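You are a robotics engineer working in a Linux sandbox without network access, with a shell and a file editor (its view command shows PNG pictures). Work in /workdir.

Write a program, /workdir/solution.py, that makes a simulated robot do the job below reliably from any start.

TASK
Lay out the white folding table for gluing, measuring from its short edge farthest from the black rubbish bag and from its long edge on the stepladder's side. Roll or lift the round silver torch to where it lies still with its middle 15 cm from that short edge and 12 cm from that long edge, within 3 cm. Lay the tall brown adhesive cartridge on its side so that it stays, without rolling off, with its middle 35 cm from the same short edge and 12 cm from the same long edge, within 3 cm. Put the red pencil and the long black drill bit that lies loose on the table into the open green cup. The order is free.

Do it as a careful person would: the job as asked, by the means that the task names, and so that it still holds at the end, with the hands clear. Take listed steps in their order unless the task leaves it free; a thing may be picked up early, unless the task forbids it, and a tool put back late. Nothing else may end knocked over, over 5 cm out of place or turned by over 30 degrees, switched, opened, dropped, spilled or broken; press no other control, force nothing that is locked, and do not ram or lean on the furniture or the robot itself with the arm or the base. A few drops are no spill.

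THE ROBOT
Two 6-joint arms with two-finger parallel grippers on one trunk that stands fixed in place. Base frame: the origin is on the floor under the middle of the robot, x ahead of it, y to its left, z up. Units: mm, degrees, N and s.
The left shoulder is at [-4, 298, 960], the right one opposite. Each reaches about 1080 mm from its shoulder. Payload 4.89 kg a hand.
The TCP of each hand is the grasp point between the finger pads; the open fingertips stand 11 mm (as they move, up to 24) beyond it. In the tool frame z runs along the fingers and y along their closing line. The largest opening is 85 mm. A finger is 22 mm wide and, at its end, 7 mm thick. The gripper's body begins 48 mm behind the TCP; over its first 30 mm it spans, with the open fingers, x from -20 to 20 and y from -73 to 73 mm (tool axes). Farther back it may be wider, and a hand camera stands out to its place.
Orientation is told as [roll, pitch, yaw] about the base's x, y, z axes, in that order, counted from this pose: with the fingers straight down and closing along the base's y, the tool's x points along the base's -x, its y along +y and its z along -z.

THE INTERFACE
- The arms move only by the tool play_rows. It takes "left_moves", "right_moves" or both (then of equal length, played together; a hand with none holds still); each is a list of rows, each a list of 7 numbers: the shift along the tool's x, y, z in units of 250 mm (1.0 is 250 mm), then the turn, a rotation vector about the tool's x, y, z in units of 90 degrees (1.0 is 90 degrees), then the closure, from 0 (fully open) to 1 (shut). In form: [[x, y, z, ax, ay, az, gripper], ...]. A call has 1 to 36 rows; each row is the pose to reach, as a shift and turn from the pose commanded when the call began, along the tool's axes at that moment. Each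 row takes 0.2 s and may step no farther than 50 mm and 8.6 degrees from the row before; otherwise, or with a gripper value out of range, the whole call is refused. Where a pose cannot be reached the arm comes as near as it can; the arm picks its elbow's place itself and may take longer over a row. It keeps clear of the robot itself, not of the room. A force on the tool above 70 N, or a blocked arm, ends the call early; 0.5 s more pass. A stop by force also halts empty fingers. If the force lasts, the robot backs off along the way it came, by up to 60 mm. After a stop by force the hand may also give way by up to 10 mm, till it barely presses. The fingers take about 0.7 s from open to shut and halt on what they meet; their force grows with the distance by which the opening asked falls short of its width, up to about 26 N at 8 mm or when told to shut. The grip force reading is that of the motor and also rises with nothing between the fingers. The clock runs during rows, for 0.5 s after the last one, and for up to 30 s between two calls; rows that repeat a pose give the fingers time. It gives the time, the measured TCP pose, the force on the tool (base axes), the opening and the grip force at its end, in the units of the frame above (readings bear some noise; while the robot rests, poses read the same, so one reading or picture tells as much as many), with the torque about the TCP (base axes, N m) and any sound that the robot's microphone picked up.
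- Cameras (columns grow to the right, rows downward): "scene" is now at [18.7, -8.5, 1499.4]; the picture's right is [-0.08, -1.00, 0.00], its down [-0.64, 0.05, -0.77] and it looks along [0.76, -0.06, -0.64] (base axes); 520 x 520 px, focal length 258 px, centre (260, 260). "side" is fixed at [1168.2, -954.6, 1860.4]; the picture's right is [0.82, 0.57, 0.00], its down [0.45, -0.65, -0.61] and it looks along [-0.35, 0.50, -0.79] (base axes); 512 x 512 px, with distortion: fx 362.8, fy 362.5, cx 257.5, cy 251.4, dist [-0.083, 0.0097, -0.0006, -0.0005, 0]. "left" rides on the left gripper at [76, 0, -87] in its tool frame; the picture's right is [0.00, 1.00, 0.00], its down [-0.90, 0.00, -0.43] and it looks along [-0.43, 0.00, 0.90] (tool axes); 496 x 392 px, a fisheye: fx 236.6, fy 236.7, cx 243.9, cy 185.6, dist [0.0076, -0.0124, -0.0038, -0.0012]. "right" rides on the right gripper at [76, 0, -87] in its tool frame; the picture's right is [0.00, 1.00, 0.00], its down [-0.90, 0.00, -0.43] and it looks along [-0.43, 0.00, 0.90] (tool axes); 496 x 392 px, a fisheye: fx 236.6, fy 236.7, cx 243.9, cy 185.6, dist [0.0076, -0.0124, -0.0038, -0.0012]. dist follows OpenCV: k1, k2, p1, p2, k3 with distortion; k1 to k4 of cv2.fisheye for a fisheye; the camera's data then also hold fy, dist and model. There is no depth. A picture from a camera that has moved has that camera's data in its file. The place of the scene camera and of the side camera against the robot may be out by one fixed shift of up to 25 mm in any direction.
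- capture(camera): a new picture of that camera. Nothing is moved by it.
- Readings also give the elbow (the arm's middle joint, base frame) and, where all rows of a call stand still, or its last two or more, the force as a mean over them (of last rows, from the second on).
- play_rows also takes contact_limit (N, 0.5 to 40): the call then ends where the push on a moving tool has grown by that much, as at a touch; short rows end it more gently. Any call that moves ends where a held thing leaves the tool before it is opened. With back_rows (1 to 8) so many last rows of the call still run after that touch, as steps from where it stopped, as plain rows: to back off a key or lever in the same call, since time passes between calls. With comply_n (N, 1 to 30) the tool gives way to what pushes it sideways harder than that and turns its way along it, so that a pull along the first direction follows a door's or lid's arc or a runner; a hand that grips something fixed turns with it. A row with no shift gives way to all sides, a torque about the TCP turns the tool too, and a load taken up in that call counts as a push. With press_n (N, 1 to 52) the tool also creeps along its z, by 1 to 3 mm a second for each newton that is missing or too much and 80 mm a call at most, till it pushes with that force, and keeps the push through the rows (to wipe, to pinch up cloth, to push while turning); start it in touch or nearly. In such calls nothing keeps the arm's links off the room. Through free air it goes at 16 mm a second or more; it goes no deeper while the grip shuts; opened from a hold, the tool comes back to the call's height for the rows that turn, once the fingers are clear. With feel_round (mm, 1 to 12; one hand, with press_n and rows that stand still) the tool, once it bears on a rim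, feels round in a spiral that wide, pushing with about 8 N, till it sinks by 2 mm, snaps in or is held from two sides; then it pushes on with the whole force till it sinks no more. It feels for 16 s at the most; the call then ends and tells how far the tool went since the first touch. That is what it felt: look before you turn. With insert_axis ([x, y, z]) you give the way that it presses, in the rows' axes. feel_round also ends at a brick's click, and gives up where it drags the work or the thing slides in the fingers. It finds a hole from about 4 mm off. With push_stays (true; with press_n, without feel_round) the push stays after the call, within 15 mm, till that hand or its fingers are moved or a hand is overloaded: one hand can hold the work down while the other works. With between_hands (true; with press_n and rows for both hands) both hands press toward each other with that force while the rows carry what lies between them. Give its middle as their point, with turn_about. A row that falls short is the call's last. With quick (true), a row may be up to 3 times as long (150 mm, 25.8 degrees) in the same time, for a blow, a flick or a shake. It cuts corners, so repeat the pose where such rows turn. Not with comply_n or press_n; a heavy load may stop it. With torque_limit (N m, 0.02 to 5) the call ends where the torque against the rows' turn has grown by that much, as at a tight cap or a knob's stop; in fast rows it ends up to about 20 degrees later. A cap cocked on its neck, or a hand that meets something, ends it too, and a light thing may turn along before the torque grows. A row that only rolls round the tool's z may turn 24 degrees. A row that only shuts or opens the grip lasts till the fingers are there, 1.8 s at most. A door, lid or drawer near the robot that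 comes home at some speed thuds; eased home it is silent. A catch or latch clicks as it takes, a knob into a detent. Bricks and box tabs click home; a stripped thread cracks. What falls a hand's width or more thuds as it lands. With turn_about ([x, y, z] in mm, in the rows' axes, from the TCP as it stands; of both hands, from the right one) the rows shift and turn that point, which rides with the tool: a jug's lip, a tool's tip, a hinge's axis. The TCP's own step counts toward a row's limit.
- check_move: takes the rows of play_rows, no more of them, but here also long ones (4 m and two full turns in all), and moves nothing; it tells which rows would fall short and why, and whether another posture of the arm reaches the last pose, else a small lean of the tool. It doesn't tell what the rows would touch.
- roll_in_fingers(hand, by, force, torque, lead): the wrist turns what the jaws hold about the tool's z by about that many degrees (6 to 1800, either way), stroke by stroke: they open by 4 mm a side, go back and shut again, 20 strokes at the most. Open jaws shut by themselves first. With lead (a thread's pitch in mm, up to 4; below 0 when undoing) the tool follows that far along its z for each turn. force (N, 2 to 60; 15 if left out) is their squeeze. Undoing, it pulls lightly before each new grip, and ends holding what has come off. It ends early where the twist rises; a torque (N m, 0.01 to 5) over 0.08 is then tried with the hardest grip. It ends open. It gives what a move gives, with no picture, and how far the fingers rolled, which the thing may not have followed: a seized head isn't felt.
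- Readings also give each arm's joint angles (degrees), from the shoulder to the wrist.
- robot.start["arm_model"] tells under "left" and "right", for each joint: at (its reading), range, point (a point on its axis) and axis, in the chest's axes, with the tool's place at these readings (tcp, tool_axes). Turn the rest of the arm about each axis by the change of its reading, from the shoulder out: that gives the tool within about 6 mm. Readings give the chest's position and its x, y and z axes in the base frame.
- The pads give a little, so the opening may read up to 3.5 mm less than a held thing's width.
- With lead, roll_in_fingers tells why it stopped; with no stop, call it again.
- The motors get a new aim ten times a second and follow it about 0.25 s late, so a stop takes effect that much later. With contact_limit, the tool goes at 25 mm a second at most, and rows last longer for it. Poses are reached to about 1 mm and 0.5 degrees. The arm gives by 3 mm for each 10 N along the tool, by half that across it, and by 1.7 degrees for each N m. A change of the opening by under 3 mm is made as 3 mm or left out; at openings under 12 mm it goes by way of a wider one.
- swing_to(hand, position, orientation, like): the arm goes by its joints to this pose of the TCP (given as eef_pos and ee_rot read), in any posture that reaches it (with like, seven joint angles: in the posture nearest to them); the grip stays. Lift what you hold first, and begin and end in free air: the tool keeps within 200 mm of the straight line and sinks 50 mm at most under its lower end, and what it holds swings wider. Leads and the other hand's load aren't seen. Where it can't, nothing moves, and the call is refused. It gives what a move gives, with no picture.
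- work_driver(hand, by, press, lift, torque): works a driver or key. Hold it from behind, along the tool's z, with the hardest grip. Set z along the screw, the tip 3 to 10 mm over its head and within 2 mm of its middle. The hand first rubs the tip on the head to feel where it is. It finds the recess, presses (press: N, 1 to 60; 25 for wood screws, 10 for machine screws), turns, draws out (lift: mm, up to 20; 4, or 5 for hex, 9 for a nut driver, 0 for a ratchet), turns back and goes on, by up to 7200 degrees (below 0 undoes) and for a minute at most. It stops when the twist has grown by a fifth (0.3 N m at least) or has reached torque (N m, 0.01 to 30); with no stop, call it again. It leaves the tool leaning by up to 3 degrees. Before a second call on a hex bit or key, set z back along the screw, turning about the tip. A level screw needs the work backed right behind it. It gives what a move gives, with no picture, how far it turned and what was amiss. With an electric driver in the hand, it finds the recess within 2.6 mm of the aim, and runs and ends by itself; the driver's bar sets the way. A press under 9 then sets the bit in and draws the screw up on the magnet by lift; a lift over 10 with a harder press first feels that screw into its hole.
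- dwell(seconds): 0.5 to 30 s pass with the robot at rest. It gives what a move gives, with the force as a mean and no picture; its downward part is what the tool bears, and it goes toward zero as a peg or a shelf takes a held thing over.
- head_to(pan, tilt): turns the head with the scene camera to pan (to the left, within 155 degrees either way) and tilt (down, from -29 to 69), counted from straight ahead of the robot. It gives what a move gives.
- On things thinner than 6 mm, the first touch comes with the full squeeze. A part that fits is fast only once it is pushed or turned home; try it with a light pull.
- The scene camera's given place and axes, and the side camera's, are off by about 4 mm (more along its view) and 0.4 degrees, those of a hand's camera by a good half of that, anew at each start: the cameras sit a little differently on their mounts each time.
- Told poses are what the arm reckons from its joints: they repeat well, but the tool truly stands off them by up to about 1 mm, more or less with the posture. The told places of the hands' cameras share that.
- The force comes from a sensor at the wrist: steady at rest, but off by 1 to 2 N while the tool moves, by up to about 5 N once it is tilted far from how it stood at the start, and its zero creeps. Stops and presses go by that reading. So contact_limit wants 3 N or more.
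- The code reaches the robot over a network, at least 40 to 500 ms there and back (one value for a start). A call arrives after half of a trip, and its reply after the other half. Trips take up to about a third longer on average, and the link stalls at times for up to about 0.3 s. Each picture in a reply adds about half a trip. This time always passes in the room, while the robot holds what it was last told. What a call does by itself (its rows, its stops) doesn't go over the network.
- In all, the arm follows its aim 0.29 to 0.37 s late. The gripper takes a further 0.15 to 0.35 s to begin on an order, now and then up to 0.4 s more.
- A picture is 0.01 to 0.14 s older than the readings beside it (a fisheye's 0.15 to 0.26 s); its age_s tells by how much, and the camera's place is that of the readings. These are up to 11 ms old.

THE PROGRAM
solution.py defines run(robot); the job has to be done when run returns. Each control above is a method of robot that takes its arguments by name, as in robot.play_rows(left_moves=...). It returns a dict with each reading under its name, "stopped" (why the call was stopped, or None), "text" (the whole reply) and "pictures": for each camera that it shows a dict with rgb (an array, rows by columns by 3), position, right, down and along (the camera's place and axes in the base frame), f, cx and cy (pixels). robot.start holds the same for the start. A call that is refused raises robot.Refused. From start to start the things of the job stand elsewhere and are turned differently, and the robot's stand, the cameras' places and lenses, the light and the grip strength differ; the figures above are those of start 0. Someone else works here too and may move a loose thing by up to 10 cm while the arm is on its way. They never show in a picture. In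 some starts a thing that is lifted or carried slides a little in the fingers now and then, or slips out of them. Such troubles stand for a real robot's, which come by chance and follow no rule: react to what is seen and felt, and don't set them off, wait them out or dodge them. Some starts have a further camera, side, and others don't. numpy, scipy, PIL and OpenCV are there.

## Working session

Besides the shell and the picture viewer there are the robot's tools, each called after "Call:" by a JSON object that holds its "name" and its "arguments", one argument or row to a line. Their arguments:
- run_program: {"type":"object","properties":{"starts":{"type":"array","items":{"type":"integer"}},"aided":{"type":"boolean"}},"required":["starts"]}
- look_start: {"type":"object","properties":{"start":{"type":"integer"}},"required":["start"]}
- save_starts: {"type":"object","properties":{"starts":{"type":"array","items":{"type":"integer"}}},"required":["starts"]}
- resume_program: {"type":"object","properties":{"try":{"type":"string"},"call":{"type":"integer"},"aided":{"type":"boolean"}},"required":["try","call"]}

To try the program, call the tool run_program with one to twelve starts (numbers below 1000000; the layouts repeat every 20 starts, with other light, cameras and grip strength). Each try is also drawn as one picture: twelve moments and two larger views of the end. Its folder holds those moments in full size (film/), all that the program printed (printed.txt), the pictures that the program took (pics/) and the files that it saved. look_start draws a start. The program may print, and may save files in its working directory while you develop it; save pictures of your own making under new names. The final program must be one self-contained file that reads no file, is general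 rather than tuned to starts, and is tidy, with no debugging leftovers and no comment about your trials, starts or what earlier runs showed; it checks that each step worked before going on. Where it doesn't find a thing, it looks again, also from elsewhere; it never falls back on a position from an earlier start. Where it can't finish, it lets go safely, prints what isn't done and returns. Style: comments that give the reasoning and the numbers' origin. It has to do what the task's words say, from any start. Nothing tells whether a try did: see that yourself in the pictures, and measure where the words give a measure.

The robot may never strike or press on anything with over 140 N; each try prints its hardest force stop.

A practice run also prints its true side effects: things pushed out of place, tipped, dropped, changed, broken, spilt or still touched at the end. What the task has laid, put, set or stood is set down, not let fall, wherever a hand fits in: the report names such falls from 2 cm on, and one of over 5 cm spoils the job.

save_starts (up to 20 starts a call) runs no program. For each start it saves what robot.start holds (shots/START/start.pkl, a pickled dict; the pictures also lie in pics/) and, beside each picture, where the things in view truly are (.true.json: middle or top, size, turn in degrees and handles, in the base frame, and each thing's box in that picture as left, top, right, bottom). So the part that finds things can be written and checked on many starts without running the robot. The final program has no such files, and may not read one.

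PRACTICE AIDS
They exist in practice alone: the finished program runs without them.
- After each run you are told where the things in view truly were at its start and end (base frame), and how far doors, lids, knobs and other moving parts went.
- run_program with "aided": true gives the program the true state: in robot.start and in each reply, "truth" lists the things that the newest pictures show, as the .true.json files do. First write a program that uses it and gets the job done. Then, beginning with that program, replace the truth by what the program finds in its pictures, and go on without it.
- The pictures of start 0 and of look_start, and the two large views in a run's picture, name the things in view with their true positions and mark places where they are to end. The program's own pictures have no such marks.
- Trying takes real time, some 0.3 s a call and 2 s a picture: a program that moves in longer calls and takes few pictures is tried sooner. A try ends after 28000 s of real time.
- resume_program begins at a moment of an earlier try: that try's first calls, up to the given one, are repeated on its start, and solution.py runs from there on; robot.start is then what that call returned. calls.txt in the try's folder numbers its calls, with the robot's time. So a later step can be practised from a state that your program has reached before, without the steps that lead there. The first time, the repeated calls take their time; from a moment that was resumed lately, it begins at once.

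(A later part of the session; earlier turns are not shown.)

```bash
cd /workdir; cat src/f_job.py; cat src/z_aided.py; cat geo.py
```

```text
# ---------------------------------------------------------------------------------- the job

class NoRoom(Setback):
    """No clear way was found; nothing is held and nothing has changed on the table."""


class Job:
    def __init__(self, robot):
        self.robot = robot
        self.arms = [Arm(robot, "left"), Arm(robot, "right")]
        self.scene = Scene()
        self.torch, self.cartridge, self.pencil, self.bit, self.cup = self.scene.things.values()
        self.in_cup = []
        self.cup_home = None

    # ---- moving

    def rest_pose(self, arm):
        """Before the arm's own shoulder, short of the table and above all that stands on it."""
        return upright(430, arm.points[0, 1] * 1.15, TOP + 350, 0) @ DOWN

    def travel(self, arm, goal, opening):
        """Brings an empty hand to a pose, once the other hand is out of the way."""
        for other in self.arms:
            if other is not arm and gap(other.pose, self.rest_pose(other))[0] > 20:
                self.fly(other, self.rest_pose(other), 85)
        self.fly(arm, goal, opening)

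    def fly(self, arm, goal, opening):
        route = find_route(self.scene, arm, arm.pose, goal, max(opening, arm.asked))
        if route is None:
            raise NoRoom(f"no clear way for the {arm.side} hand")
        arm.asked = opening
        if arm.play(route) or gap(arm.pose, goal)[0] > 5:
            raise Setback(f"the {arm.side} hand did not get to where it was sent")

    def holds(self, arm, thing):
        return abs(arm.opening - thing.thickness) < 2 + thing.thickness / 8

    def pick_up(self, thing, make_plan):
        """Goes to the thing, looks at it once more from just before it, and closes the fingers on it."""
        for _ in range(4):
            plan = make_plan()
            if plan is None:
                raise NoRoom(f"no clear way to handle the {thing.name}")
            arm, planned = plan.arm, thing.pose
            self.travel(arm, shift(plan.back) @ plan.tool, openings(thing)[0])
            self.glance(arm, thing)
            moved, turned = gap(planned, thing.pose)
            if moved < 12 and turned < 8:
                break
        else:
            raise Setback(f"the {thing.name} is never where it was last seen")
        tool = thing.pose @ np.linalg.inv(planned) @ plan.tool
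        arm.line(shift(plan.back * 0.8) @ tool, 15)
        if arm.line(tool, 15, contact_limit=5) and gap(arm.pose, tool)[0] > 3:
            arm.line(shift(plan.back) @ tool, 20)
            raise Setback(f"the fingers met something on the way to the {thing.name}")
        arm.grip(0)
        if not self.holds(arm, thing):
            arm.grip(openings(thing)[0])
            arm.line(shift(plan.back) @ tool, 20)
            raise Setback(f"the fingers did not close on the {thing.name}")
        return plan

    def handle(self, thing, make_plan):
        """Picks a thing up, carries it and sets it down."""
        plan = self.pick_up(thing, make_plan)
        arm, without = plan.arm, (thing, *self.in_cup) if thing is self.cup else (thing,)
        goal = plan.put @ plan.grip
        route = find_route(self.scene, arm, arm.pose, shift(Z * plan.drop) @ goal, thing.thickness,
                           cargo_of(thing, plan.grip), without, lift=min(plan.drop, 20))
        if route is None:
            arm.grip(openings(thing)[0])
            arm.line(shift(plan.back) @ arm.pose, 20)
            raise NoRoom(f"no clear way to carry the {thing.name}")
        stopped = arm.play(route)
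        if not self.holds(arm, thing):
            thing.pose = None
            raise Setback(f"the {thing.name} slipped out of the fingers")
        if stopped:
            raise Setback(f"the {thing.name} could not be carried on")
        if thing in (self.pencil, self.bit):
            planned = self.cup.pose
            self.glance(arm, self.cup)
            goal = self.cup.pose @ np.linalg.inv(planned) @ goal
            arm.line(shift(Z * plan.drop) @ goal, 15)
        arm.line(shift(Z * 8) @ goal, 15, contact_limit=5)
        arm.line(shift(Z * (0 if thing in (self.pencil, self.bit) else -4)) @ goal, 2, contact_limit=3)
        if thing is self.cup:
            self.place_cup(arm.pose @ np.linalg.inv(plan.grip))
        else:
            thing.pose = arm.pose @ np.linalg.inv(plan.grip)
        arm.grip(openings(thing)[1])
        arm.line(shift(Z * max(plan.drop, 70)) @ goal, 15)
        self.inspect(thing)

    # ---- the steps

    def plan(self, thing, ways, without=()):
        return plan_handling(self.scene, self.arms, thing, ways, without, self.in_cup if thing is self.cup else ())

    def put_in_cup(self, stick, patient):
        def make_plan(without=()):
            return self.plan(stick, stick_ways(self.scene, stick), without)

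        # The bit vanishes in the cup while the pencil stands out, so the bit should go first.
        if patient and (stick is self.pencil and self.bit not in self.in_cup or cost_of(make_plan()) > CROWDED):
            raise NoRoom(f"the {stick.name} can wait")
        self.clear_cup_away(stick, make_plan)
        self.handle(stick, make_plan)
        self.in_cup.append(stick)

    def lay_torch(self, patient):
        self.handle(self.torch, lambda: self.plan(self.torch, torch_ways(self.scene)))

    def cartridge_puts(self):
        """Poses for the cartridge that leave the cup a place near its own, with the cost of both."""
        loose = (self.cup, self.cartridge, *self.in_cup)
        poses, costs = cheapest(*usable(self.scene, self.cartridge, *goal_poses(self.scene, self.cartridge), loose, 0.0), 1500)
        balls = carry_balls(poses, self.cartridge.balls)
        best = np.full(len(poses), np.inf)
        for end, end_cost in zip(*cup_end_poses(self.scene, self.cup_home, loose)):
            local = (balls[..., :3] - end[:3, 3]) @ end[:3, :3]
            clear = (self.cup.outside(local) - balls[..., 3]).min(-1)
            best = np.minimum(best, end_cost + crowding(clear, -4.0))
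        return poses[np.isfinite(best)], (costs + best)[np.isfinite(best)]

    def lay_cartridge(self, patient):
        def make_plan(without=()):
            poses, costs = self.cartridge_puts()
            if not without:
                balls = carry_balls(shift(Z * np.array([[[0]], [[40]]])) @ poses, self.cartridge.balls)
                clear = (self.cup.distance(balls[..., :3]) - balls[..., 3]).min((0, 2))
                costs = np.where(costs < costs.min(initial=np.inf) + 40, costs + crowding(clear, 6.0) / 2, np.inf)
            return self.plan(self.cartridge, cartridge_ways(self.scene, (poses, costs)), without)

        self.clear_cup_away(self.cartridge, make_plan)
        self.handle(self.cartridge, make_plan)

    def place_cup(self, pose):
        """Notes the cup at a new place, with what is in it."""
        for stick in self.in_cup:
            if stick.pose is not None:
                stick.pose = pose @ np.linalg.inv(self.cup.pose) @ stick.pose
        self.cup.pose = pose

    def clear_cup_away(self, thing, make_plan):
        """Moves the cup aside if that makes enough room for the work on a thing to be worth the extra move."""
        best, best_cost = None, cost_of(make_plan()) - CROWDED
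        free = make_plan((self.cup, *self.in_cup)) if best_cost > 0 else None
        if cost_of(free) >= best_cost:
            return
        poses, costs = self.cup_parking(thing, free)
        here = self.cup.pose
        for _ in range(6):
            if costs.min(initial=np.inf) / 2 + free.cost >= best_cost:
                break
            pose, cost = poses[np.argmin(costs)], costs.min()
            costs = np.where(np.linalg.norm(poses[:, :3, 3] - pose[:3, 3], axis=1) < 25, np.inf, costs)
            cost = cost_of(self.plan(self.cup, cup_ways(self.scene, (pose[None], np.array([cost]))))) / 2
            if cost + free.cost < best_cost:
                self.place_cup(pose)
                cost += cost_of(make_plan())
                self.place_cup(here)
                if cost < best_cost:
                    best, best_cost = pose, cost
        if best is not None:
            self.move_cup(lambda: usable(self.scene, self.cup, best[None], np.zeros(1), self.in_cup))

    def cup_parking(self, thing, plan):
        """Places for the cup that leave room to set the cartridge down, or to pick a stick up."""
        tool = plan.put @ plan.grip if thing is self.cartridge else plan.tool
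        tools = shift(Z * np.array([[0], [30], [60]])) @ tool
        swept = np.concatenate([carry_balls(tools, hand_balls(openings(thing)[0])),
                                carry_balls(tools, cargo_of(thing, plan.grip))], 1).reshape(-1, 4)
        poses, distance, angle, footing = cup_poses(self.scene, self.cup_home, 160, (-15, 0, 15), 8.0)
        clear = np.array([(self.cup.distance(swept[:, :3], pose) - swept[:, 3]).min() for pose in poses])
        # Within its allowed shift it need not be brought back afterwards.
        costs = crowding(clear, 6.0) + distance / 5 + angle / 3 + footing + 40 * (distance > CUP_SHIFT)
        return usable(self.scene, self.cup, poses, costs, self.in_cup, 4.0)

    def move_cup(self, make_puts):
        self.handle(self.cup, lambda: self.plan(self.cup, cup_ways(self.scene, make_puts())))

    def return_cup(self, patient):
        self.move_cup(lambda: cup_end_poses(self.scene, self.cup_home, (self.cup, *self.in_cup)))

    def miss(self, rod):
        if rod.pose is None or rod.standing:
            return np.inf
        return np.linalg.norm(self.scene.table.measure(rod.pose[:3, 3])[:2] - GOALS[rod.name])

    def open_steps(self):
        steps = []
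        if self.miss(self.torch) > GOAL_CHECK:
            steps.append(("laying the torch", self.lay_torch))
        for stick in (self.bit, self.pencil):
            if stick not in self.in_cup:
                steps.append((f"putting the {stick.name} into the cup", partial(self.put_in_cup, stick)))
        if self.miss(self.cartridge) > GOAL_CHECK:
            steps.append(("laying the cartridge", self.lay_cartridge))
        moved, turned = gap(self.cup.pose, self.cup_home)
        if not steps and (moved > CUP_SHIFT + 4 or turned > CUP_TURN + 4):
            steps.append(("putting the cup back", self.return_cup))
        return steps

    def work(self):
        self.survey()
        self.cup_home = self.cup.pose
        for _ in range(14):
            steps = self.open_steps()
            if not steps:
                break
            for patient, (name, step) in itertools.product((True, False), steps):
                try:
                    print(name)
                    step(patient)
                    break
                except NoRoom as trouble:
                    print(trouble)
                except Setback as trouble:
                    print(trouble)
                    self.recover()
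                    break
            else:
                break
        for arm in self.arms:
            self.fly(arm, self.rest_pose(arm), 85)
        print("not done:", [name for name, _ in self.open_steps()])


def run(robot):
    Job(robot).work()


# ---- development only
import pickle, time
LOG=[]; TRUTH={}; NAMES={'torch':'torch','adhesive cartridge':'cartridge','carpenter pencil':'pencil','twist drill bit':'bit','green parts cup':'cup'}
class Spy:
    def __init__(s,r): s.r=r; s.start=r.start; s.Refused=r.Refused; s.n=0; s.seen={}; s.note(r.start,'start'); s.last=r.start
    def note(s,r,what):
        for t in r.get('truth',[]):
            n=t['name']
            if n in NAMES or n in('water bottle','impact driver','plinth clip pack','folding table'):
                c=t.get('centre',t.get('top'))
                if n=='folding table' and 'top' not in t: continue
                TRUTH[n]=t
                if n!='folding table' and n in s.seen and np.linalg.norm(np.subtract(c,s.seen[n]))>4: print('      moved',n,s.seen[n],'->',c,t['yaw'],t.get('tilt'))
                if n not in s.seen or np.linalg.norm(np.subtract(c,s.seen[n]))>4: s.seen[n]=c
    def __getattr__(s,name):
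        def f(**kw):
            r=getattr(s.r,name)(**kw); s.n+=1
            if name=='play_rows':
                h='left' if 'left_moves' in kw else 'right'; s.last=r
                extra=[l[:110] for l in r['text'].split('\n') if not l.startswith(('left_','right_','chest','head','clock','left joints','right joints'))]
                print(f"   #{s.n} {r['clock']} {h} {len(kw[h+'_moves'])}r",r[h+'_eef_pos'],r[h+'_ee_rot'],'F',r[h+'_wrist_force'],'o',r[h+'_opening'],kw.get('contact_limit',''),extra or '')
            if name=='capture':
                print(f"   #{s.n} capture {kw['camera']} pic {len(LOG)}")
                LOG.append(dict(camera=kw['camera'],picture=r['pictures'][kw['camera']],truth=r.get('truth'),opening=s.last.get(kw['camera']+'_opening'),tag=TAG[0],call=s.n))
            s.note(r,name)
            if name=='play_rows' and HELD[0]:
                t=[t for t in r.get('truth',[]) if NAMES.get(t['name'])==HELD[0]]
                if t:
                    R=Rotation.from_euler('xyz',r[h+'_ee_rot'],degrees=True).as_matrix()@DOWN[:3,:3]
                    rel=(np.array(t[0]['centre'])-r[h+'_eef_pos'])@R
                    if HELD[1] is None: HELD[1]=HELD[2]
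                    if np.linalg.norm(rel-HELD[1])>3.5 and kw[h+'_moves'][-1][6]>.99: print('  SLID',HELD[0],'#%d'%s.n,HELD[1].round(),'->',rel.round(),'open',r[h+'_opening'],'tilt',t[0]['tilt']); HELD[1]=rel
                if kw[h+'_moves'][-1][6]<.99: HELD[0]=None
            return r
        return f
TAG=['']; HELD=[None,None,None]
def true_pose(t,thing,old=None):
    c=np.array(t['centre'],float)
    if thing.name=='cup':
        y=t['yaw']
        if old is not None: y=yaw_of(old)+wrap(y-yaw_of(old),90)
        return upright(c[0],c[1],TOP,y)
    if thing.name=='cartridge':
        if t['tilt']<20: return shift([c[0],c[1],TOP+142.5])@turn(Y,-90)
        return upright(c[0],c[1],TOP+thing.rest,t['yaw']-90)
    if t['foot_top_z'][1]>TOP+60 and thing.name in('pencil','bit'):
        return shift(c)@turn(Z,t['yaw'])@turn(Y,t['tilt']*(-1 if old is not None and old[2,0]>0 else 1)) if thing.name=='pencil' else None
    return upright(c[0],c[1],TOP+thing.rest,t['yaw'])
def true_clutter(scene,tx,ty):
    u,v=np.meshgrid(np.arange(-60,661,4.),np.arange(-60,1287,4.),indexing='ij'); P=scene.table.point(u,v)[...,:2]-(tx,ty)
    H=np.zeros(u.shape)
    for c,sz,yaw,h in [((-54,302),(210,42),1,26),((-24,350),(210,42),3,26),((-34,325),(210,42),9,52),((-184,-35),(200,34),6,9),((-179,-75),(200,34),9,9),((-139,-190),(190,70),22,32),((-164,-350),(112,76),10,70),((-150,-348),(170,62),10,222),((136,485),(150,100),12,140),((180,110),(150,190),5,65),((130,-190),(320,260),0,90),((200,-420),(200,120),20,260)]:
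        a=np.radians(yaw); d=P-c; H=np.where((np.abs(d@[np.cos(a),np.sin(a)])<sz[0]/2)&(np.abs(d@[-np.sin(a),np.cos(a)])<sz[1]/2),np.maximum(H,h),H)
    r=np.linalg.norm(P-(-14,-15),axis=-1); H=np.where(r<36,190,H); H=np.where(r<18,246,H)
    return H
class Aided(Job):
    def truth(s):
        for n,k in NAMES.items():
            if n in TRUTH: t=s.scene.things[k]; t.pose=true_pose(TRUTH[n],t,t.pose)
    def snap(s,arm,tag): TAG[0]=tag; s.robot.capture(camera=arm.side)
    def survey(s):
        for a in s.arms:
            a.line(upright(480,300 if a.side=='left' else -450,1230,0)@turn(Y,-15)@DOWN,35)
        for a in s.arms: s.snap(a,'ready')
        s.snap(type('A',(),{'side':'scene'}),'ready')
        t=TRUTH.get('folding table'); 
        if t: tx,ty=t['top'][:2]
        else: b=TRUTH['impact driver']['centre']; tx,ty=b[0]+164,b[1]+350
        s.scene.table=T=Table(np.array([tx-300,ty+613]),X,-Y); s.scene.set_clutter(true_clutter(s.scene,tx,ty)); s.truth()
        cam=np.array([76,0,-87.])
        for a,vs in zip(s.arms,((80,200,320,440,560),(1120,1000,880,760,640))):
            for row,(u,pitch,yaw) in enumerate(((-40,-10,0),(90,-18,0))):
                for v in (vs if row==0 else vs[::-1]):
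                    R=turn(Z,yaw)@turn(Y,pitch)@DOWN; p=shift(T.point(u,v,400)-R[:3,:3]@cam)@R
                    if a.solve(p[None])[1][0]: s.travel(a,p,85); s.snap(a,f'row{row}')
        s.truth()
    def glance(s,arm,thing): s.snap(arm,'glance '+thing.name); s.truth()
    def inspect(s,thing):
        s.truth()
        c=(s.cup if thing.name in('pencil','bit') else thing).pose[:3,3]
        R=turn(Y,-12)@DOWN; p=shift([c[0]-45,c[1],TOP+280]-R[:3,:3]@[76,0,-87.])@R
        for a in sorted(s.arms,key=lambda a:gap(a.pose,p)[0]):
            if a.solve(p[None])[1][0]:
                try: s.travel(a,p,85); s.snap(a,'inspect '+thing.name); break
                except NoRoom as e: print(e)
        s.truth()
    def recover(s):
        for a in s.arms: a.line(shift(Z*60)@a.pose,20); s.fly(a,s.rest_pose(a),85)
        s.snap(type('A',(),{'side':'scene'}),'recover'); s.truth()
_ph=plan_handling
def plan_handling(scene,arms,thing,ways,without=(),riders=()):
    t=time.process_time(); p=_ph(scene,arms,thing,ways,without,riders)
    if p is None: print('  plan',thing.name,None)
    else: print('  plan',thing.name,p.arm.side,'cost %.0f'%p.cost,'grip',p.grip[:3,3].round(),p.grip[:3,2].round(2),'cam',p.grip[2,0].round(2),'toolz',p.tool[:3,2].round(2),'put',scene.table.measure(p.put[:3,3]).round(),p.put[:3,0].round(2),'toolz',(p.put@p.grip)[:3,2].round(2),'%.1fs'%(time.process_time()-t))
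    return p
def run(robot):
    import sys
    so=sys.stdout; sys.stdout=open('log.txt','w')
    try: Aided(Spy(robot)).work()
    finally:
        sys.stdout.close(); sys.stdout=so; pickle.dump(LOG,open('log.pkl','wb')); print(open('log.txt').read().strip().split('\n')[-1][:150])
_pu=Job.pick_up
def _pick(s,thing,mp):
    p=_pu(s,thing,mp); print('  HANDLE',thing.name)
    c=[t['centre'] for n,t in TRUTH.items() if NAMES.get(n)==thing.name]
    if c: HELD[:]=[thing.name,None,(np.array(c[0])-p.arm.pose[:3,3])@p.arm.pose[:3,:3]]
    return p
Job.pick_up=_pick
import numpy as np, cv2, pickle, json, glob
def project(p, P):
    P=np.asarray(P,float); d=P-np.asarray(p['position'])
    x=d@np.asarray(p['right']); y=d@np.asarray(p['down']); z=d@np.asarray(p['along'])
    m=p.get('model'); fy=p.get('fy',p['f'])
    if m=='fisheye':
        r=np.hypot(x,y); t=np.arctan2(r,z); k=p['dist']; t2=t*t
        s=t*(1+t2*(k[0]+t2*(k[1]+t2*(k[2]+t2*k[3]))))/np.maximum(r,1e-9)
        u,v=x*s,y*s
        u=np.where(t>1.25,1e3,u)
    else:
        z=np.maximum(z,1e-6);u,v=x/z,y/z
        if m=='radial':
            k1,k2,p1,p2,k3=p['dist']; r2=u*u+v*v; g=1+r2*(k1+r2*(k2+r2*k3))
            u,v=u*g+2*p1*u*v+p2*(r2+2*u*u), v*g+p1*(r2+2*v*v)+2*p2*u*v
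    return np.stack([u*p['f']+p['cx'],v*fy+p['cy']],-1)
def ortho(p,x0,x1,y0,y1,z,res):
    xs=np.arange(x1,x0,-res); ys=np.arange(y1,y0,-res)
    X,Y=np.meshgrid(xs,ys,indexing='ij')
    uv=project(p,np.stack([X,Y,np.full_like(X,z,dtype=float)],-1)).astype(np.float32)
    return cv2.remap(p['rgb'],uv[...,0],uv[...,1],cv2.INTER_CUBIC)
def truth(s):
    th={}
    for f in glob.glob(f'shots/{s}/pics/*.true.json'):
        for t in json.load(open(f))['things']: th[t['name']]=t
    return th
TAB={2:(844,-100),3:(844,-200),13:(894,-150),14:(844,-150),16:(894,-150)}
def table(s):
    t=truth(s)
    return tuple(t['folding table']['top'][:2]) if 'folding table' in t else TAB[s%20]
```

```bash
cd /workdir; cat pm.py; ls runs runs/007_start4 ; python -c "
import pickle
L=pickle.load(open('runs/007_start4/log.pkl','rb'))
for i,l in enumerate(L): print(i,l['camera'],l['tag'],[round(x) for x in l['picture']['position']],[round(x,2) for x in l['picture']['along']],l['opening'])
print(L[3]['truth'])
print({k:v for k,v in L[3]['picture'].items() if k!='rgb'})
"
```

```text
import sys,glob,cv2,numpy as np
# montage of a run's pictures: pm.py rundir out ncols scale [patterns]
run,out,n,sc=sys.argv[1],sys.argv[2],int(sys.argv[3]),float(sys.argv[4])
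fs=[f for p in sys.argv[5:] for f in sorted(glob.glob(f'{run}/pics/{p}*.png'))]
ims=[]
for f in fs:
    im=cv2.imread(f); 
    if im.shape[0]!=392: im=cv2.resize(im,(496,496))[60:452]
    im=cv2.resize(im,None,fx=sc,fy=sc,interpolation=cv2.INTER_CUBIC if sc>1 else cv2.INTER_AREA)
    cv2.putText(im,f.split('/')[-1][:-4],(5,18),0,0.55,(0,255,255),2); ims.append(im)
while len(ims)%n: ims.append(ims[0]*0)
cv2.imwrite(out,np.vstack([np.hstack(ims[i:i+n]) for i in range(0,len(ims),n)]))
runs:
002_start4
003_start0
004_start0
005_start0
005_start1
005_start2
005_start3
006_start2
007_start10
007_start2
007_start4
007_start5
007_start6
007_start7
007_start8
007_start9
008_start11
008_start12
008_start13
008_start14
008_start15
008_start16
008_start17
008_start18
008_start19
009_start19
009_start39
009_start59
010_start19
011_start19

runs/007_start4:
calls.txt
film
film.png
log.pkl
log.txt
pics
printed.txt
solution.py
0 left ready [384, 300, 1294] [np.float64(0.65), np.float64(-0.0), np.float64(-0.76)] 85.2
1 right ready [384, -450, 1294] [np.float64(0.65), np.float64(-0.0), np.float64(-0.76)] 85.2
2 scene ready [17, -20, 1500] [np.float64(0.75), np.float64(-0.15), np.float64(-0.64)] None
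3 left row0 [504, 333, 1279] [np.float64(0.59), np.float64(-0.0), np.float64(-0.81)] 85.2
4 left row0 [504, 213, 1278] [np.float64(0.58), np.float64(-0.0), np.float64(-0.81)] 85.2
5 left row0 [505, 93, 1280] [np.float64(0.58), np.float64(0.0), np.float64(-0.82)] 85.2
6 left row0 [504, -26, 1278] [np.float64(0.58), np.float64(-0.0), np.float64(-0.81)] 85.2
7 left row0 [505, -147, 1280] [np.float64(0.58), np.float64(-0.0), np.float64(-0.81)] 85.2
8 left row1 [634, -27, 1280] [np.float64(0.69), np.float64(0.0), np.float64(-0.73)] 85.2
9 left row1 [634, 93, 1279] [np.float64(0.69), np.float64(0.0), np.float64(-0.72)] 85.2
10 left row1 [635, 213, 1280] [np.float64(0.69), np.float64(0.0), np.float64(-0.73)] 85.2
11 left row1 [635, 333, 1278] [np.float64(0.69), np.float64(-0.0), np.float64(-0.72)] 85.2
12 right row0 [505, -707, 1280] [np.float64(0.58), np.float64(-0.0), np.float64(-0.81)] 85.2
13 right row0 [505, -587, 1279] [np.float64(0.58), np.float64(-0.0), np.float64(-0.81)] 85.2
14 right row0 [504, -467, 1280] [np.float64(0.58), np.float64(-0.0), np.float64(-0.81)] 85.2
15 right row0 [504, -347, 1279] [np.float64(0.59), np.float64(0.0), np.float64(-0.81)] 85.2
16 right row0 [505, -227, 1279] [np.float64(0.58), np.float64(-0.0), np.float64(-0.81)] 85.2
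17 right row1 [634, -226, 1280] [np.float64(0.69), np.float64(-0.0), np.float64(-0.73)] 85.2
18 right row1 [634, -347, 1279] [np.float64(0.69), np.float64(0.0), np.float64(-0.73)] 85.2
19 right row1 [636, -466, 1280] [np.float64(0.69), np.float64(-0.0), np.float64(-0.73)] 85.2
20 right row1 [634, -587, 1280] [np.float64(0.69), np.float64(-0.0), np.float64(-0.73)] 85.2
21 right row1 [635, -707, 1279] [np.float64(0.69), np.float64(0.0), np.float64(-0.72)] 85.2
22 left glance torch [574, 360, 1086] [np.float64(0.43), np.float64(0.0), np.float64(-0.9)] 49.2
23 left inspect torch [620, 263, 1159] [np.float64(0.61), np.float64(-0.0), np.float64(-0.8)] 85.2
24 right glance bit [571, -356, 1111] [np.float64(0.02), np.float64(-0.28), np.float64(-0.96)] 28.4
25 right glance cup [677, -27, 1175] [np.float64(-0.53), np.float64(0.51), np.float64(-0.67)] 7.6
26 right inspect bit [557, 44, 1159] [np.float64(0.61), np.float64(0.0), np.float64(-0.79)] 85.2
27 left glance pencil [574, -188, 1111] [np.float64(0.29), np.float64(0.02), np.float64(-0.96)] 34.4
28 left glance cup [670, 113, 1196] [np.float64(-0.51), np.float64(-0.53), np.float64(-0.67)] 14.0
29 left inspect pencil [557, 44, 1160] [np.float64(0.61), np.float64(0.0), np.float64(-0.79)] 85.2
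30 left glance cup [526, 100, 1170] [np.float64(0.43), np.float64(-0.05), np.float64(-0.9)] 22.8
31 left inspect cup [559, -93, 1159] [np.float64(0.61), np.float64(-0.0), np.float64(-0.8)] 85.2
32 left glance cartridge [829, 25, 1138] [np.float64(-0.22), np.float64(-0.6), np.float64(-0.77)] 66.4
33 left inspect cartridge [621, 57, 1159] [np.float64(0.61), np.float64(0.0), np.float64(-0.79)] 84.8
34 right glance cup [661, -169, 1170] [np.float64(-0.07), np.float64(0.43), np.float64(-0.9)] 22.8
35 right inspect cup [547, 7, 1160] [np.float64(0.61), np.float64(-0.0), np.float64(-0.8)] 85.2
[{'name': 'torch', 'centre': [668.0, 360.0, 902.0], 'size': [167.0, 44.0, 44.0], 'yaw': 0.0, 'tilt': 0, 'foot_top_z': [880.0, 924.0], 'handles': [[645.0, 359.0, 898.0]]}, {'name': 'folding table', 'top': [844.0, -200.0, 880.0], 'size': [1147.0, 540.0], 'yaw': -90.0}, {'name': 'adhesive cartridge', 'centre': [778.0, -111.0, 1022.0], 'size': [48.0, 48.0, 285.0], 'yaw': 115.0, 'tilt': 0, 'foot_top_z': [880.0, 1165.0]}, {'name': 'carpenter pencil', 'centre': [641.0, -183.0, 883.0], 'size': [145.0, 14.0, 7.0], 'yaw': -176.0, 'tilt': 0, 'foot_top_z': [880.0, 887.0]}, {'name': 'green parts cup', 'centre': [603.0, 43.0, 935.0], 'size': [105.0, 105.0, 110.0], 'yaw': -89.0, 'tilt': 0, 'foot_top_z': [880.0, 990.0]}, {'name': 'twist drill bit', 'centre': [575.0, -410.0, 884.0], 'size': [120.0, 8.0, 8.0], 'yaw': -86.0, 'tilt': 0, 'foot_top_z': [880.0, 888.0]}, {'name': 'impact driver', 'centre': [680.0, -550.0, 1018.0], 'size': [124.0, 62.0, 164.0], 'yaw': 10.0, 'tilt': 180, 'foot_top_z': [936.0, 1100.0], 'handles': [[678.0, -550.0, 998.0]]}, {'name': 'impact driver trigger', 'centre': [713.0, -544.0, 1025.0], 'handles': [[721.0, -543.0, 1026.0]], 'moves': 'slides', 'axis': [-0.98, -0.17, 0.0], 'now':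 -0.0, 'shut_open': [0.0, 8.0]}, {'name': 'impact driver chuck', 'centre': [759.0, -536.0, 1071.0], 'moves': 'turns', 'axis': [0.98, 0.17, 0.0], 'pivot': [744.0, -539.0, 1071.0], 'now': 0.0, 'shut_open': [0.0, 360.0]}, {'name': 'open hinge carton front flap', 'centre': [911.0, 270.0, 986.0], 'handles': [[924.0, 273.0, 1011.0]], 'moves': 'turns', 'axis': [0.21, -0.98, 0.0], 'pivot': [893.0, 266.0, 951.0], 'now': 62.0, 'shut_open': [0.0, 120.0]}, {'name': 'hinge pack', 'centre': [810.0, 125.0, 919.0], 'size': [210.0, 42.0, 26.0], 'yaw': 9.0, 'tilt': 0, 'foot_top_z': [906.0, 932.0]}, {'name': 'impact driver battery', 'centre': [685.0, -549.0, 908.0], 'size': [114.0, 75.0, 56.0], 'yaw': 10.0, 'tilt': 180, 'foot_top_z': [880.0, 936.0]}, {'name': 'hinge pack', 'centre': [820.0, 150.0, 893.0], 'size': [210.0, 42.0, 26.0], 'yaw': 3.0, 'tilt': 0, 'foot_top_z': [880.0, 906.0]}, {'name': 'hinge pack', 'centre': [790.0, 102.0, 893.0], 'size': [210.0, 42.0, 26.0], 'yaw': 1.0, 'tilt': 0, 'foot_top_z': [880.0, 906.0]}, {'name': 'plinth clip pack', 'centre': [705.0, -390.0, 896.0], 'size': [190.0, 70.0, 32.0], 'yaw': 22.0, 'tilt': 0, 'foot_top_z': [880.0, 912.0]}]
{'position': array([ 504. ,  332.9, 1279.2]), 'right': array([ 0.0013,  1.    , -0.001 ]), 'down': array([ 8.083e-01, -3.000e-04,  5.887e-01]), 'along': array([ 0.5887, -0.0015, -0.8083]), 'f': 236.6, 'cx': 243.9, 'cy': 185.6, 'fy': 236.7, 'dist': array([ 0.0076, -0.0124, -0.0038, -0.0012]), 'model': 'fisheye', 'age_s': 0.202}
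```

View /workdir/start0/pics/000_scene.png

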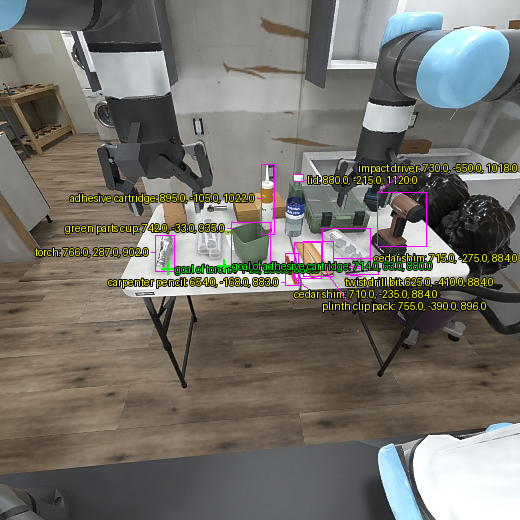

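```bash
cd /workdir; cat > ml.py <<'E'
import sys,pickle,cv2,numpy as np
# montage from log.pkl: ml.py run out ncols scale idx...
run,out,n,sc=sys.argv[1],sys.argv[2],int(sys.argv[3]),float(sys.argv[4])
L=pickle.load(open(run+'/log.pkl','rb')); ims=[]
for i in map(int,sys.argv[5:]):
    im=L[i]['picture']['rgb'][...,::-1].copy()
    if im.shape[0]!=392: im=cv2.resize(im,(496,496))[60:452]
    im=cv2.resize(im,None,fx=sc,fy=sc,interpolation=cv2.INTER_CUBIC if sc>1 else cv2.INTER_AREA)
    cv2.putText(im,f"{i} {L[i]['tag']}",(5,im.shape[0]-8),0,0.55,(0,255,255),2); ims.append(im)
while len(ims)%n: ims.append(ims[0]*0)
cv2.imwrite(out,np.vstack([np.hstack(ims[i:i+n]) for i in range(0,len(ims),n)]))
E
python ml.py runs/007_start4 v/a.png 3 1 0 1 3 5 7 9 13 15 18; python ml.py runs/007_start4 v/b.png 3 1 22 23 24 25 26 27 29 32 33
```

```text
(no output)
```

View /workdir/v/a.png

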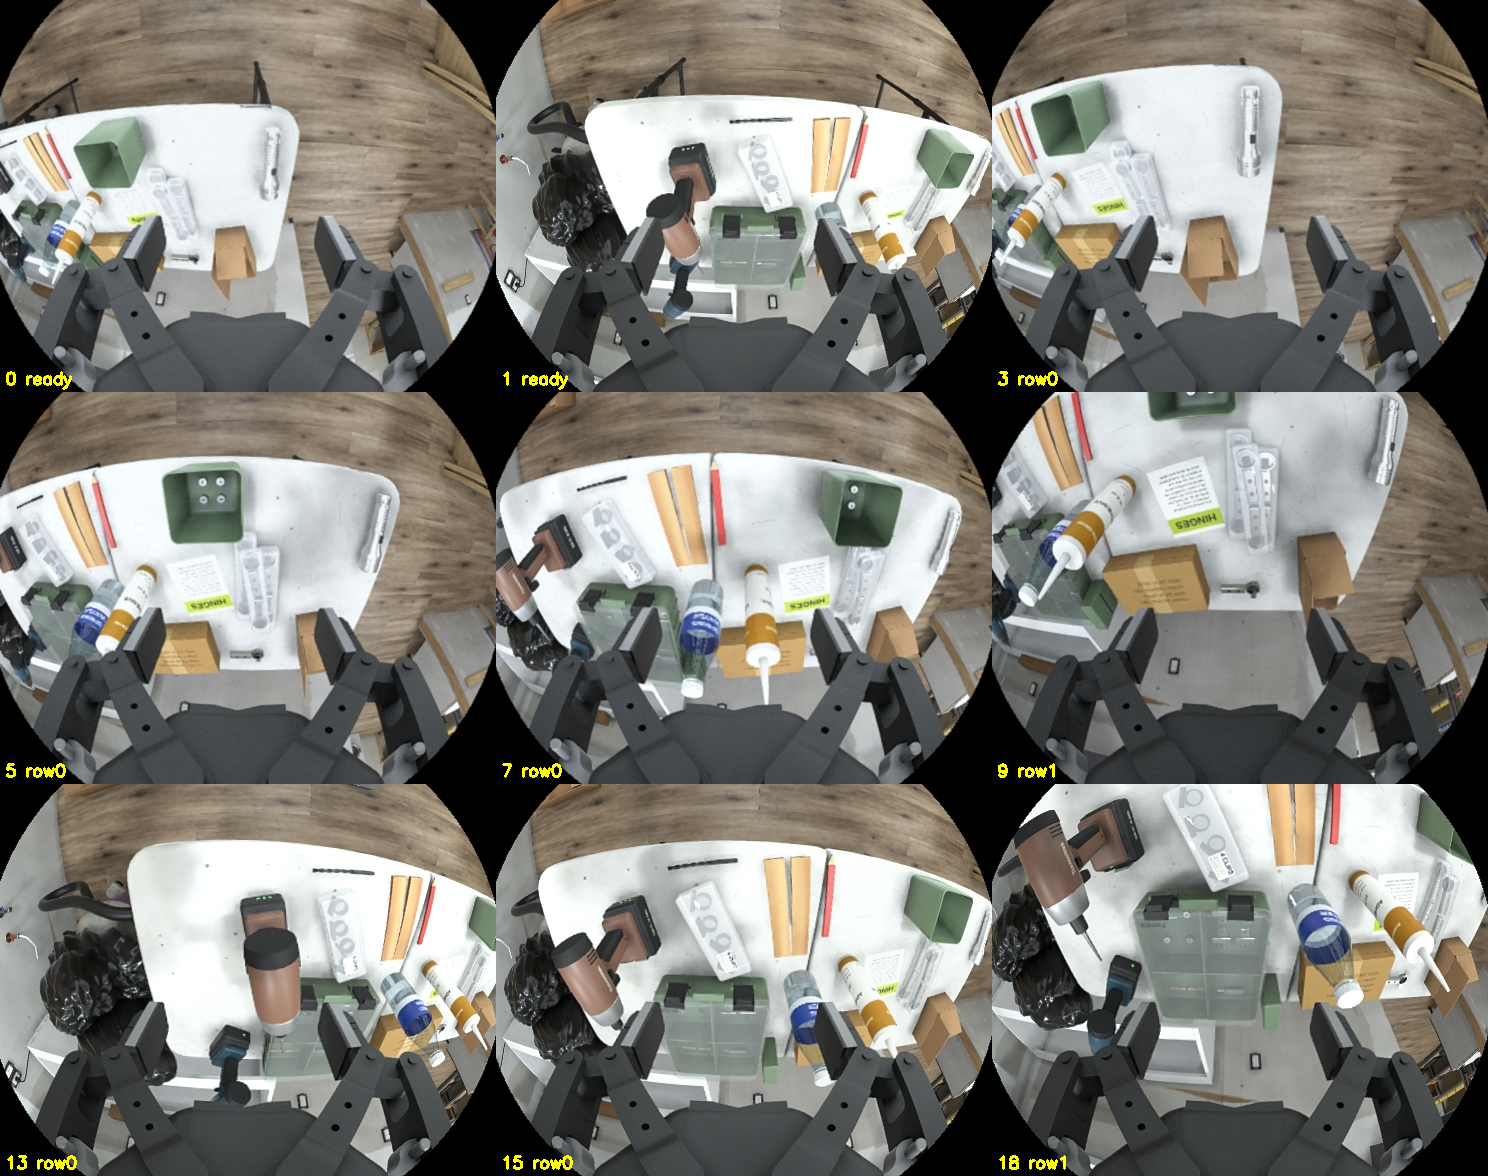

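View /workdir/v/b.png

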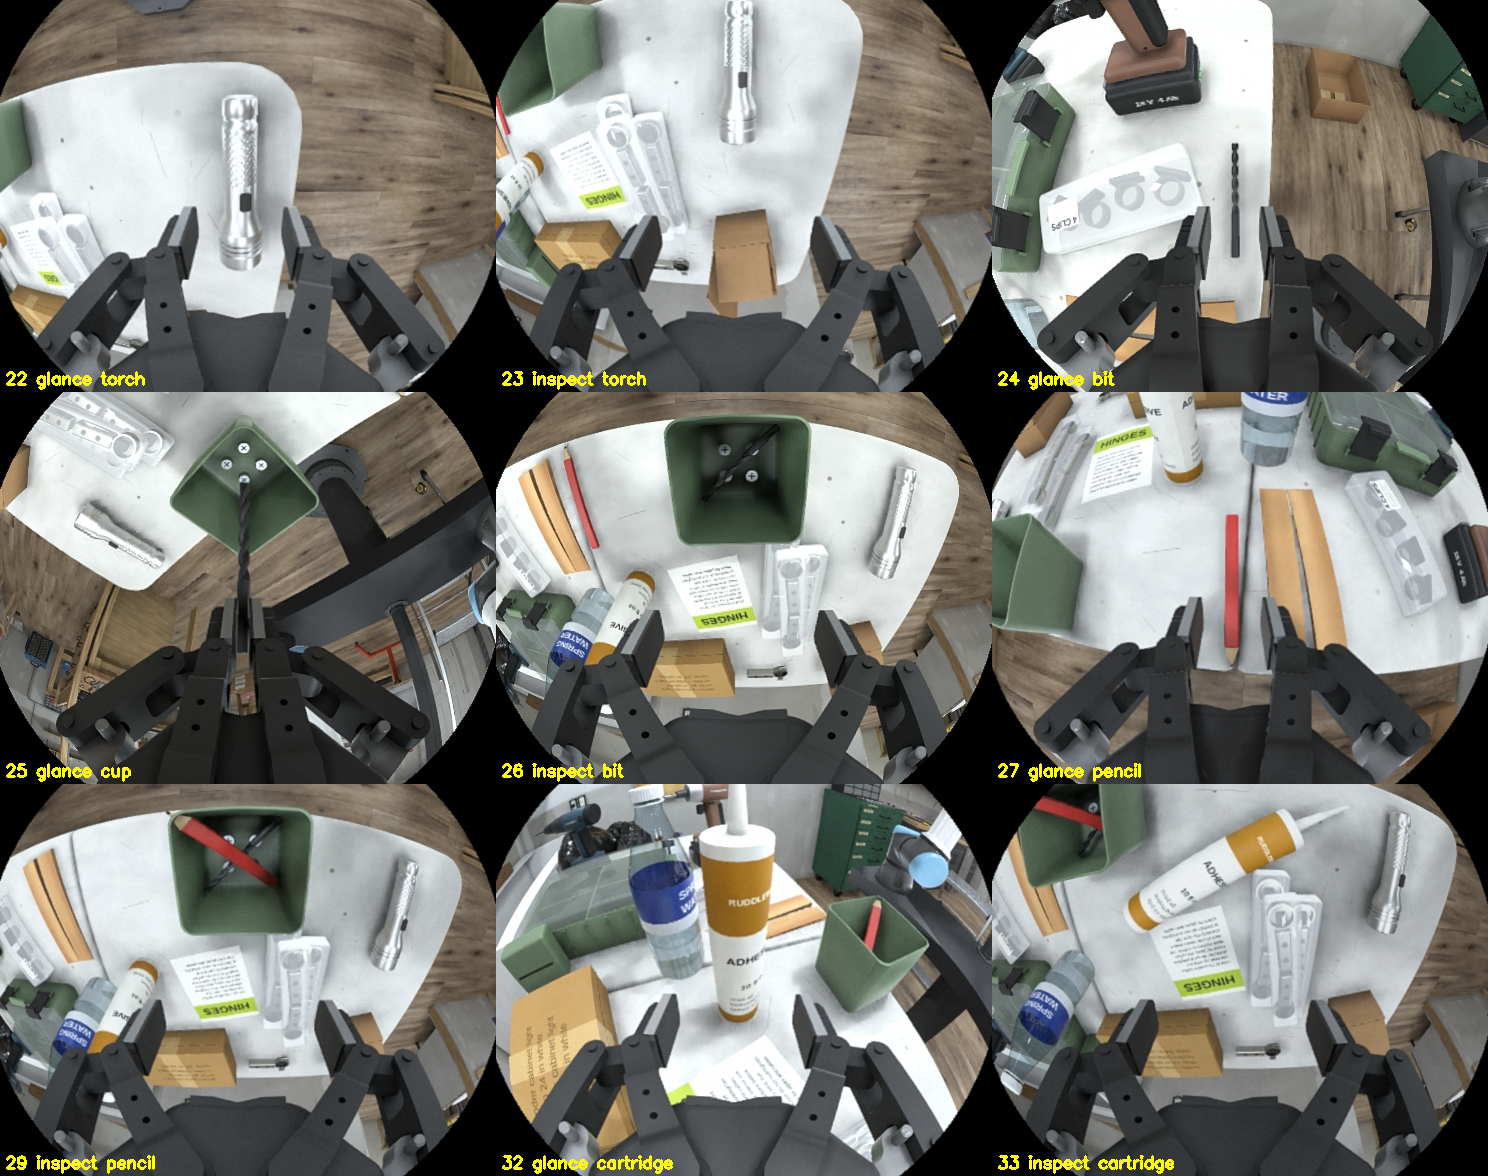

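```bash
cd /workdir; cat > data.py <<'E'
import pickle,glob,re,numpy as np
RUNS={}
for r in ['005_start0','005_start1','007_start2','005_start3']+['007_start%d'%i for i in range(4,11)]+['008_start%d'%i for i in (11,12,14,15,16,17,18,19)]+['009_start39','009_start59']:
    RUNS[int(r.split('start')[1])]='runs/'+r
def load(n): return pickle.load(open(RUNS[n]+'/log.pkl','rb'))
E
python - <<'E'
import cv2,numpy as np
from data import *
ims=[]
for n in RUNS:
    L=load(n); r=[l for l in L if l['tag']=='row0']
    if len(r)<10: print(n,len(r),[l['tag'] for l in L][:5]); continue
    for k in (3,8):
        im=r[k]['picture']['rgb'][40:260,60:440,::-1].copy(); cv2.putText(im,str(n),(5,18),0,0.6,(0,255,255),2); ims.append(im)
ims=ims[:32]
cv2.imwrite('v/a.png',np.vstack([np.hstack(ims[i:i+4]) for i in range(0,len(ims),4)]))
E
```

```text
0 9 ['ready', 'ready', 'ready', 'row0', 'row0']
1 9 ['ready', 'ready', 'ready', 'row0', 'row0']
5 9 ['ready', 'ready', 'ready', 'row0', 'row0']
6 9 ['ready', 'ready', 'ready', 'row0', 'row0']
8 9 ['ready', 'ready', 'ready', 'row0', 'row0']
11 9 ['ready', 'ready', 'ready', 'row0', 'row0']
12 9 ['ready', 'ready', 'ready', 'row0', 'row0']
15 9 ['ready', 'ready', 'ready', 'row0', 'row0']
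18 9 ['ready', 'ready', 'ready', 'row0', 'row0']
39 0 ['ready', 'ready', 'glance bit', 'glance torch']
59 0 ['ready', 'ready', 'glance bit', 'glance torch']
```

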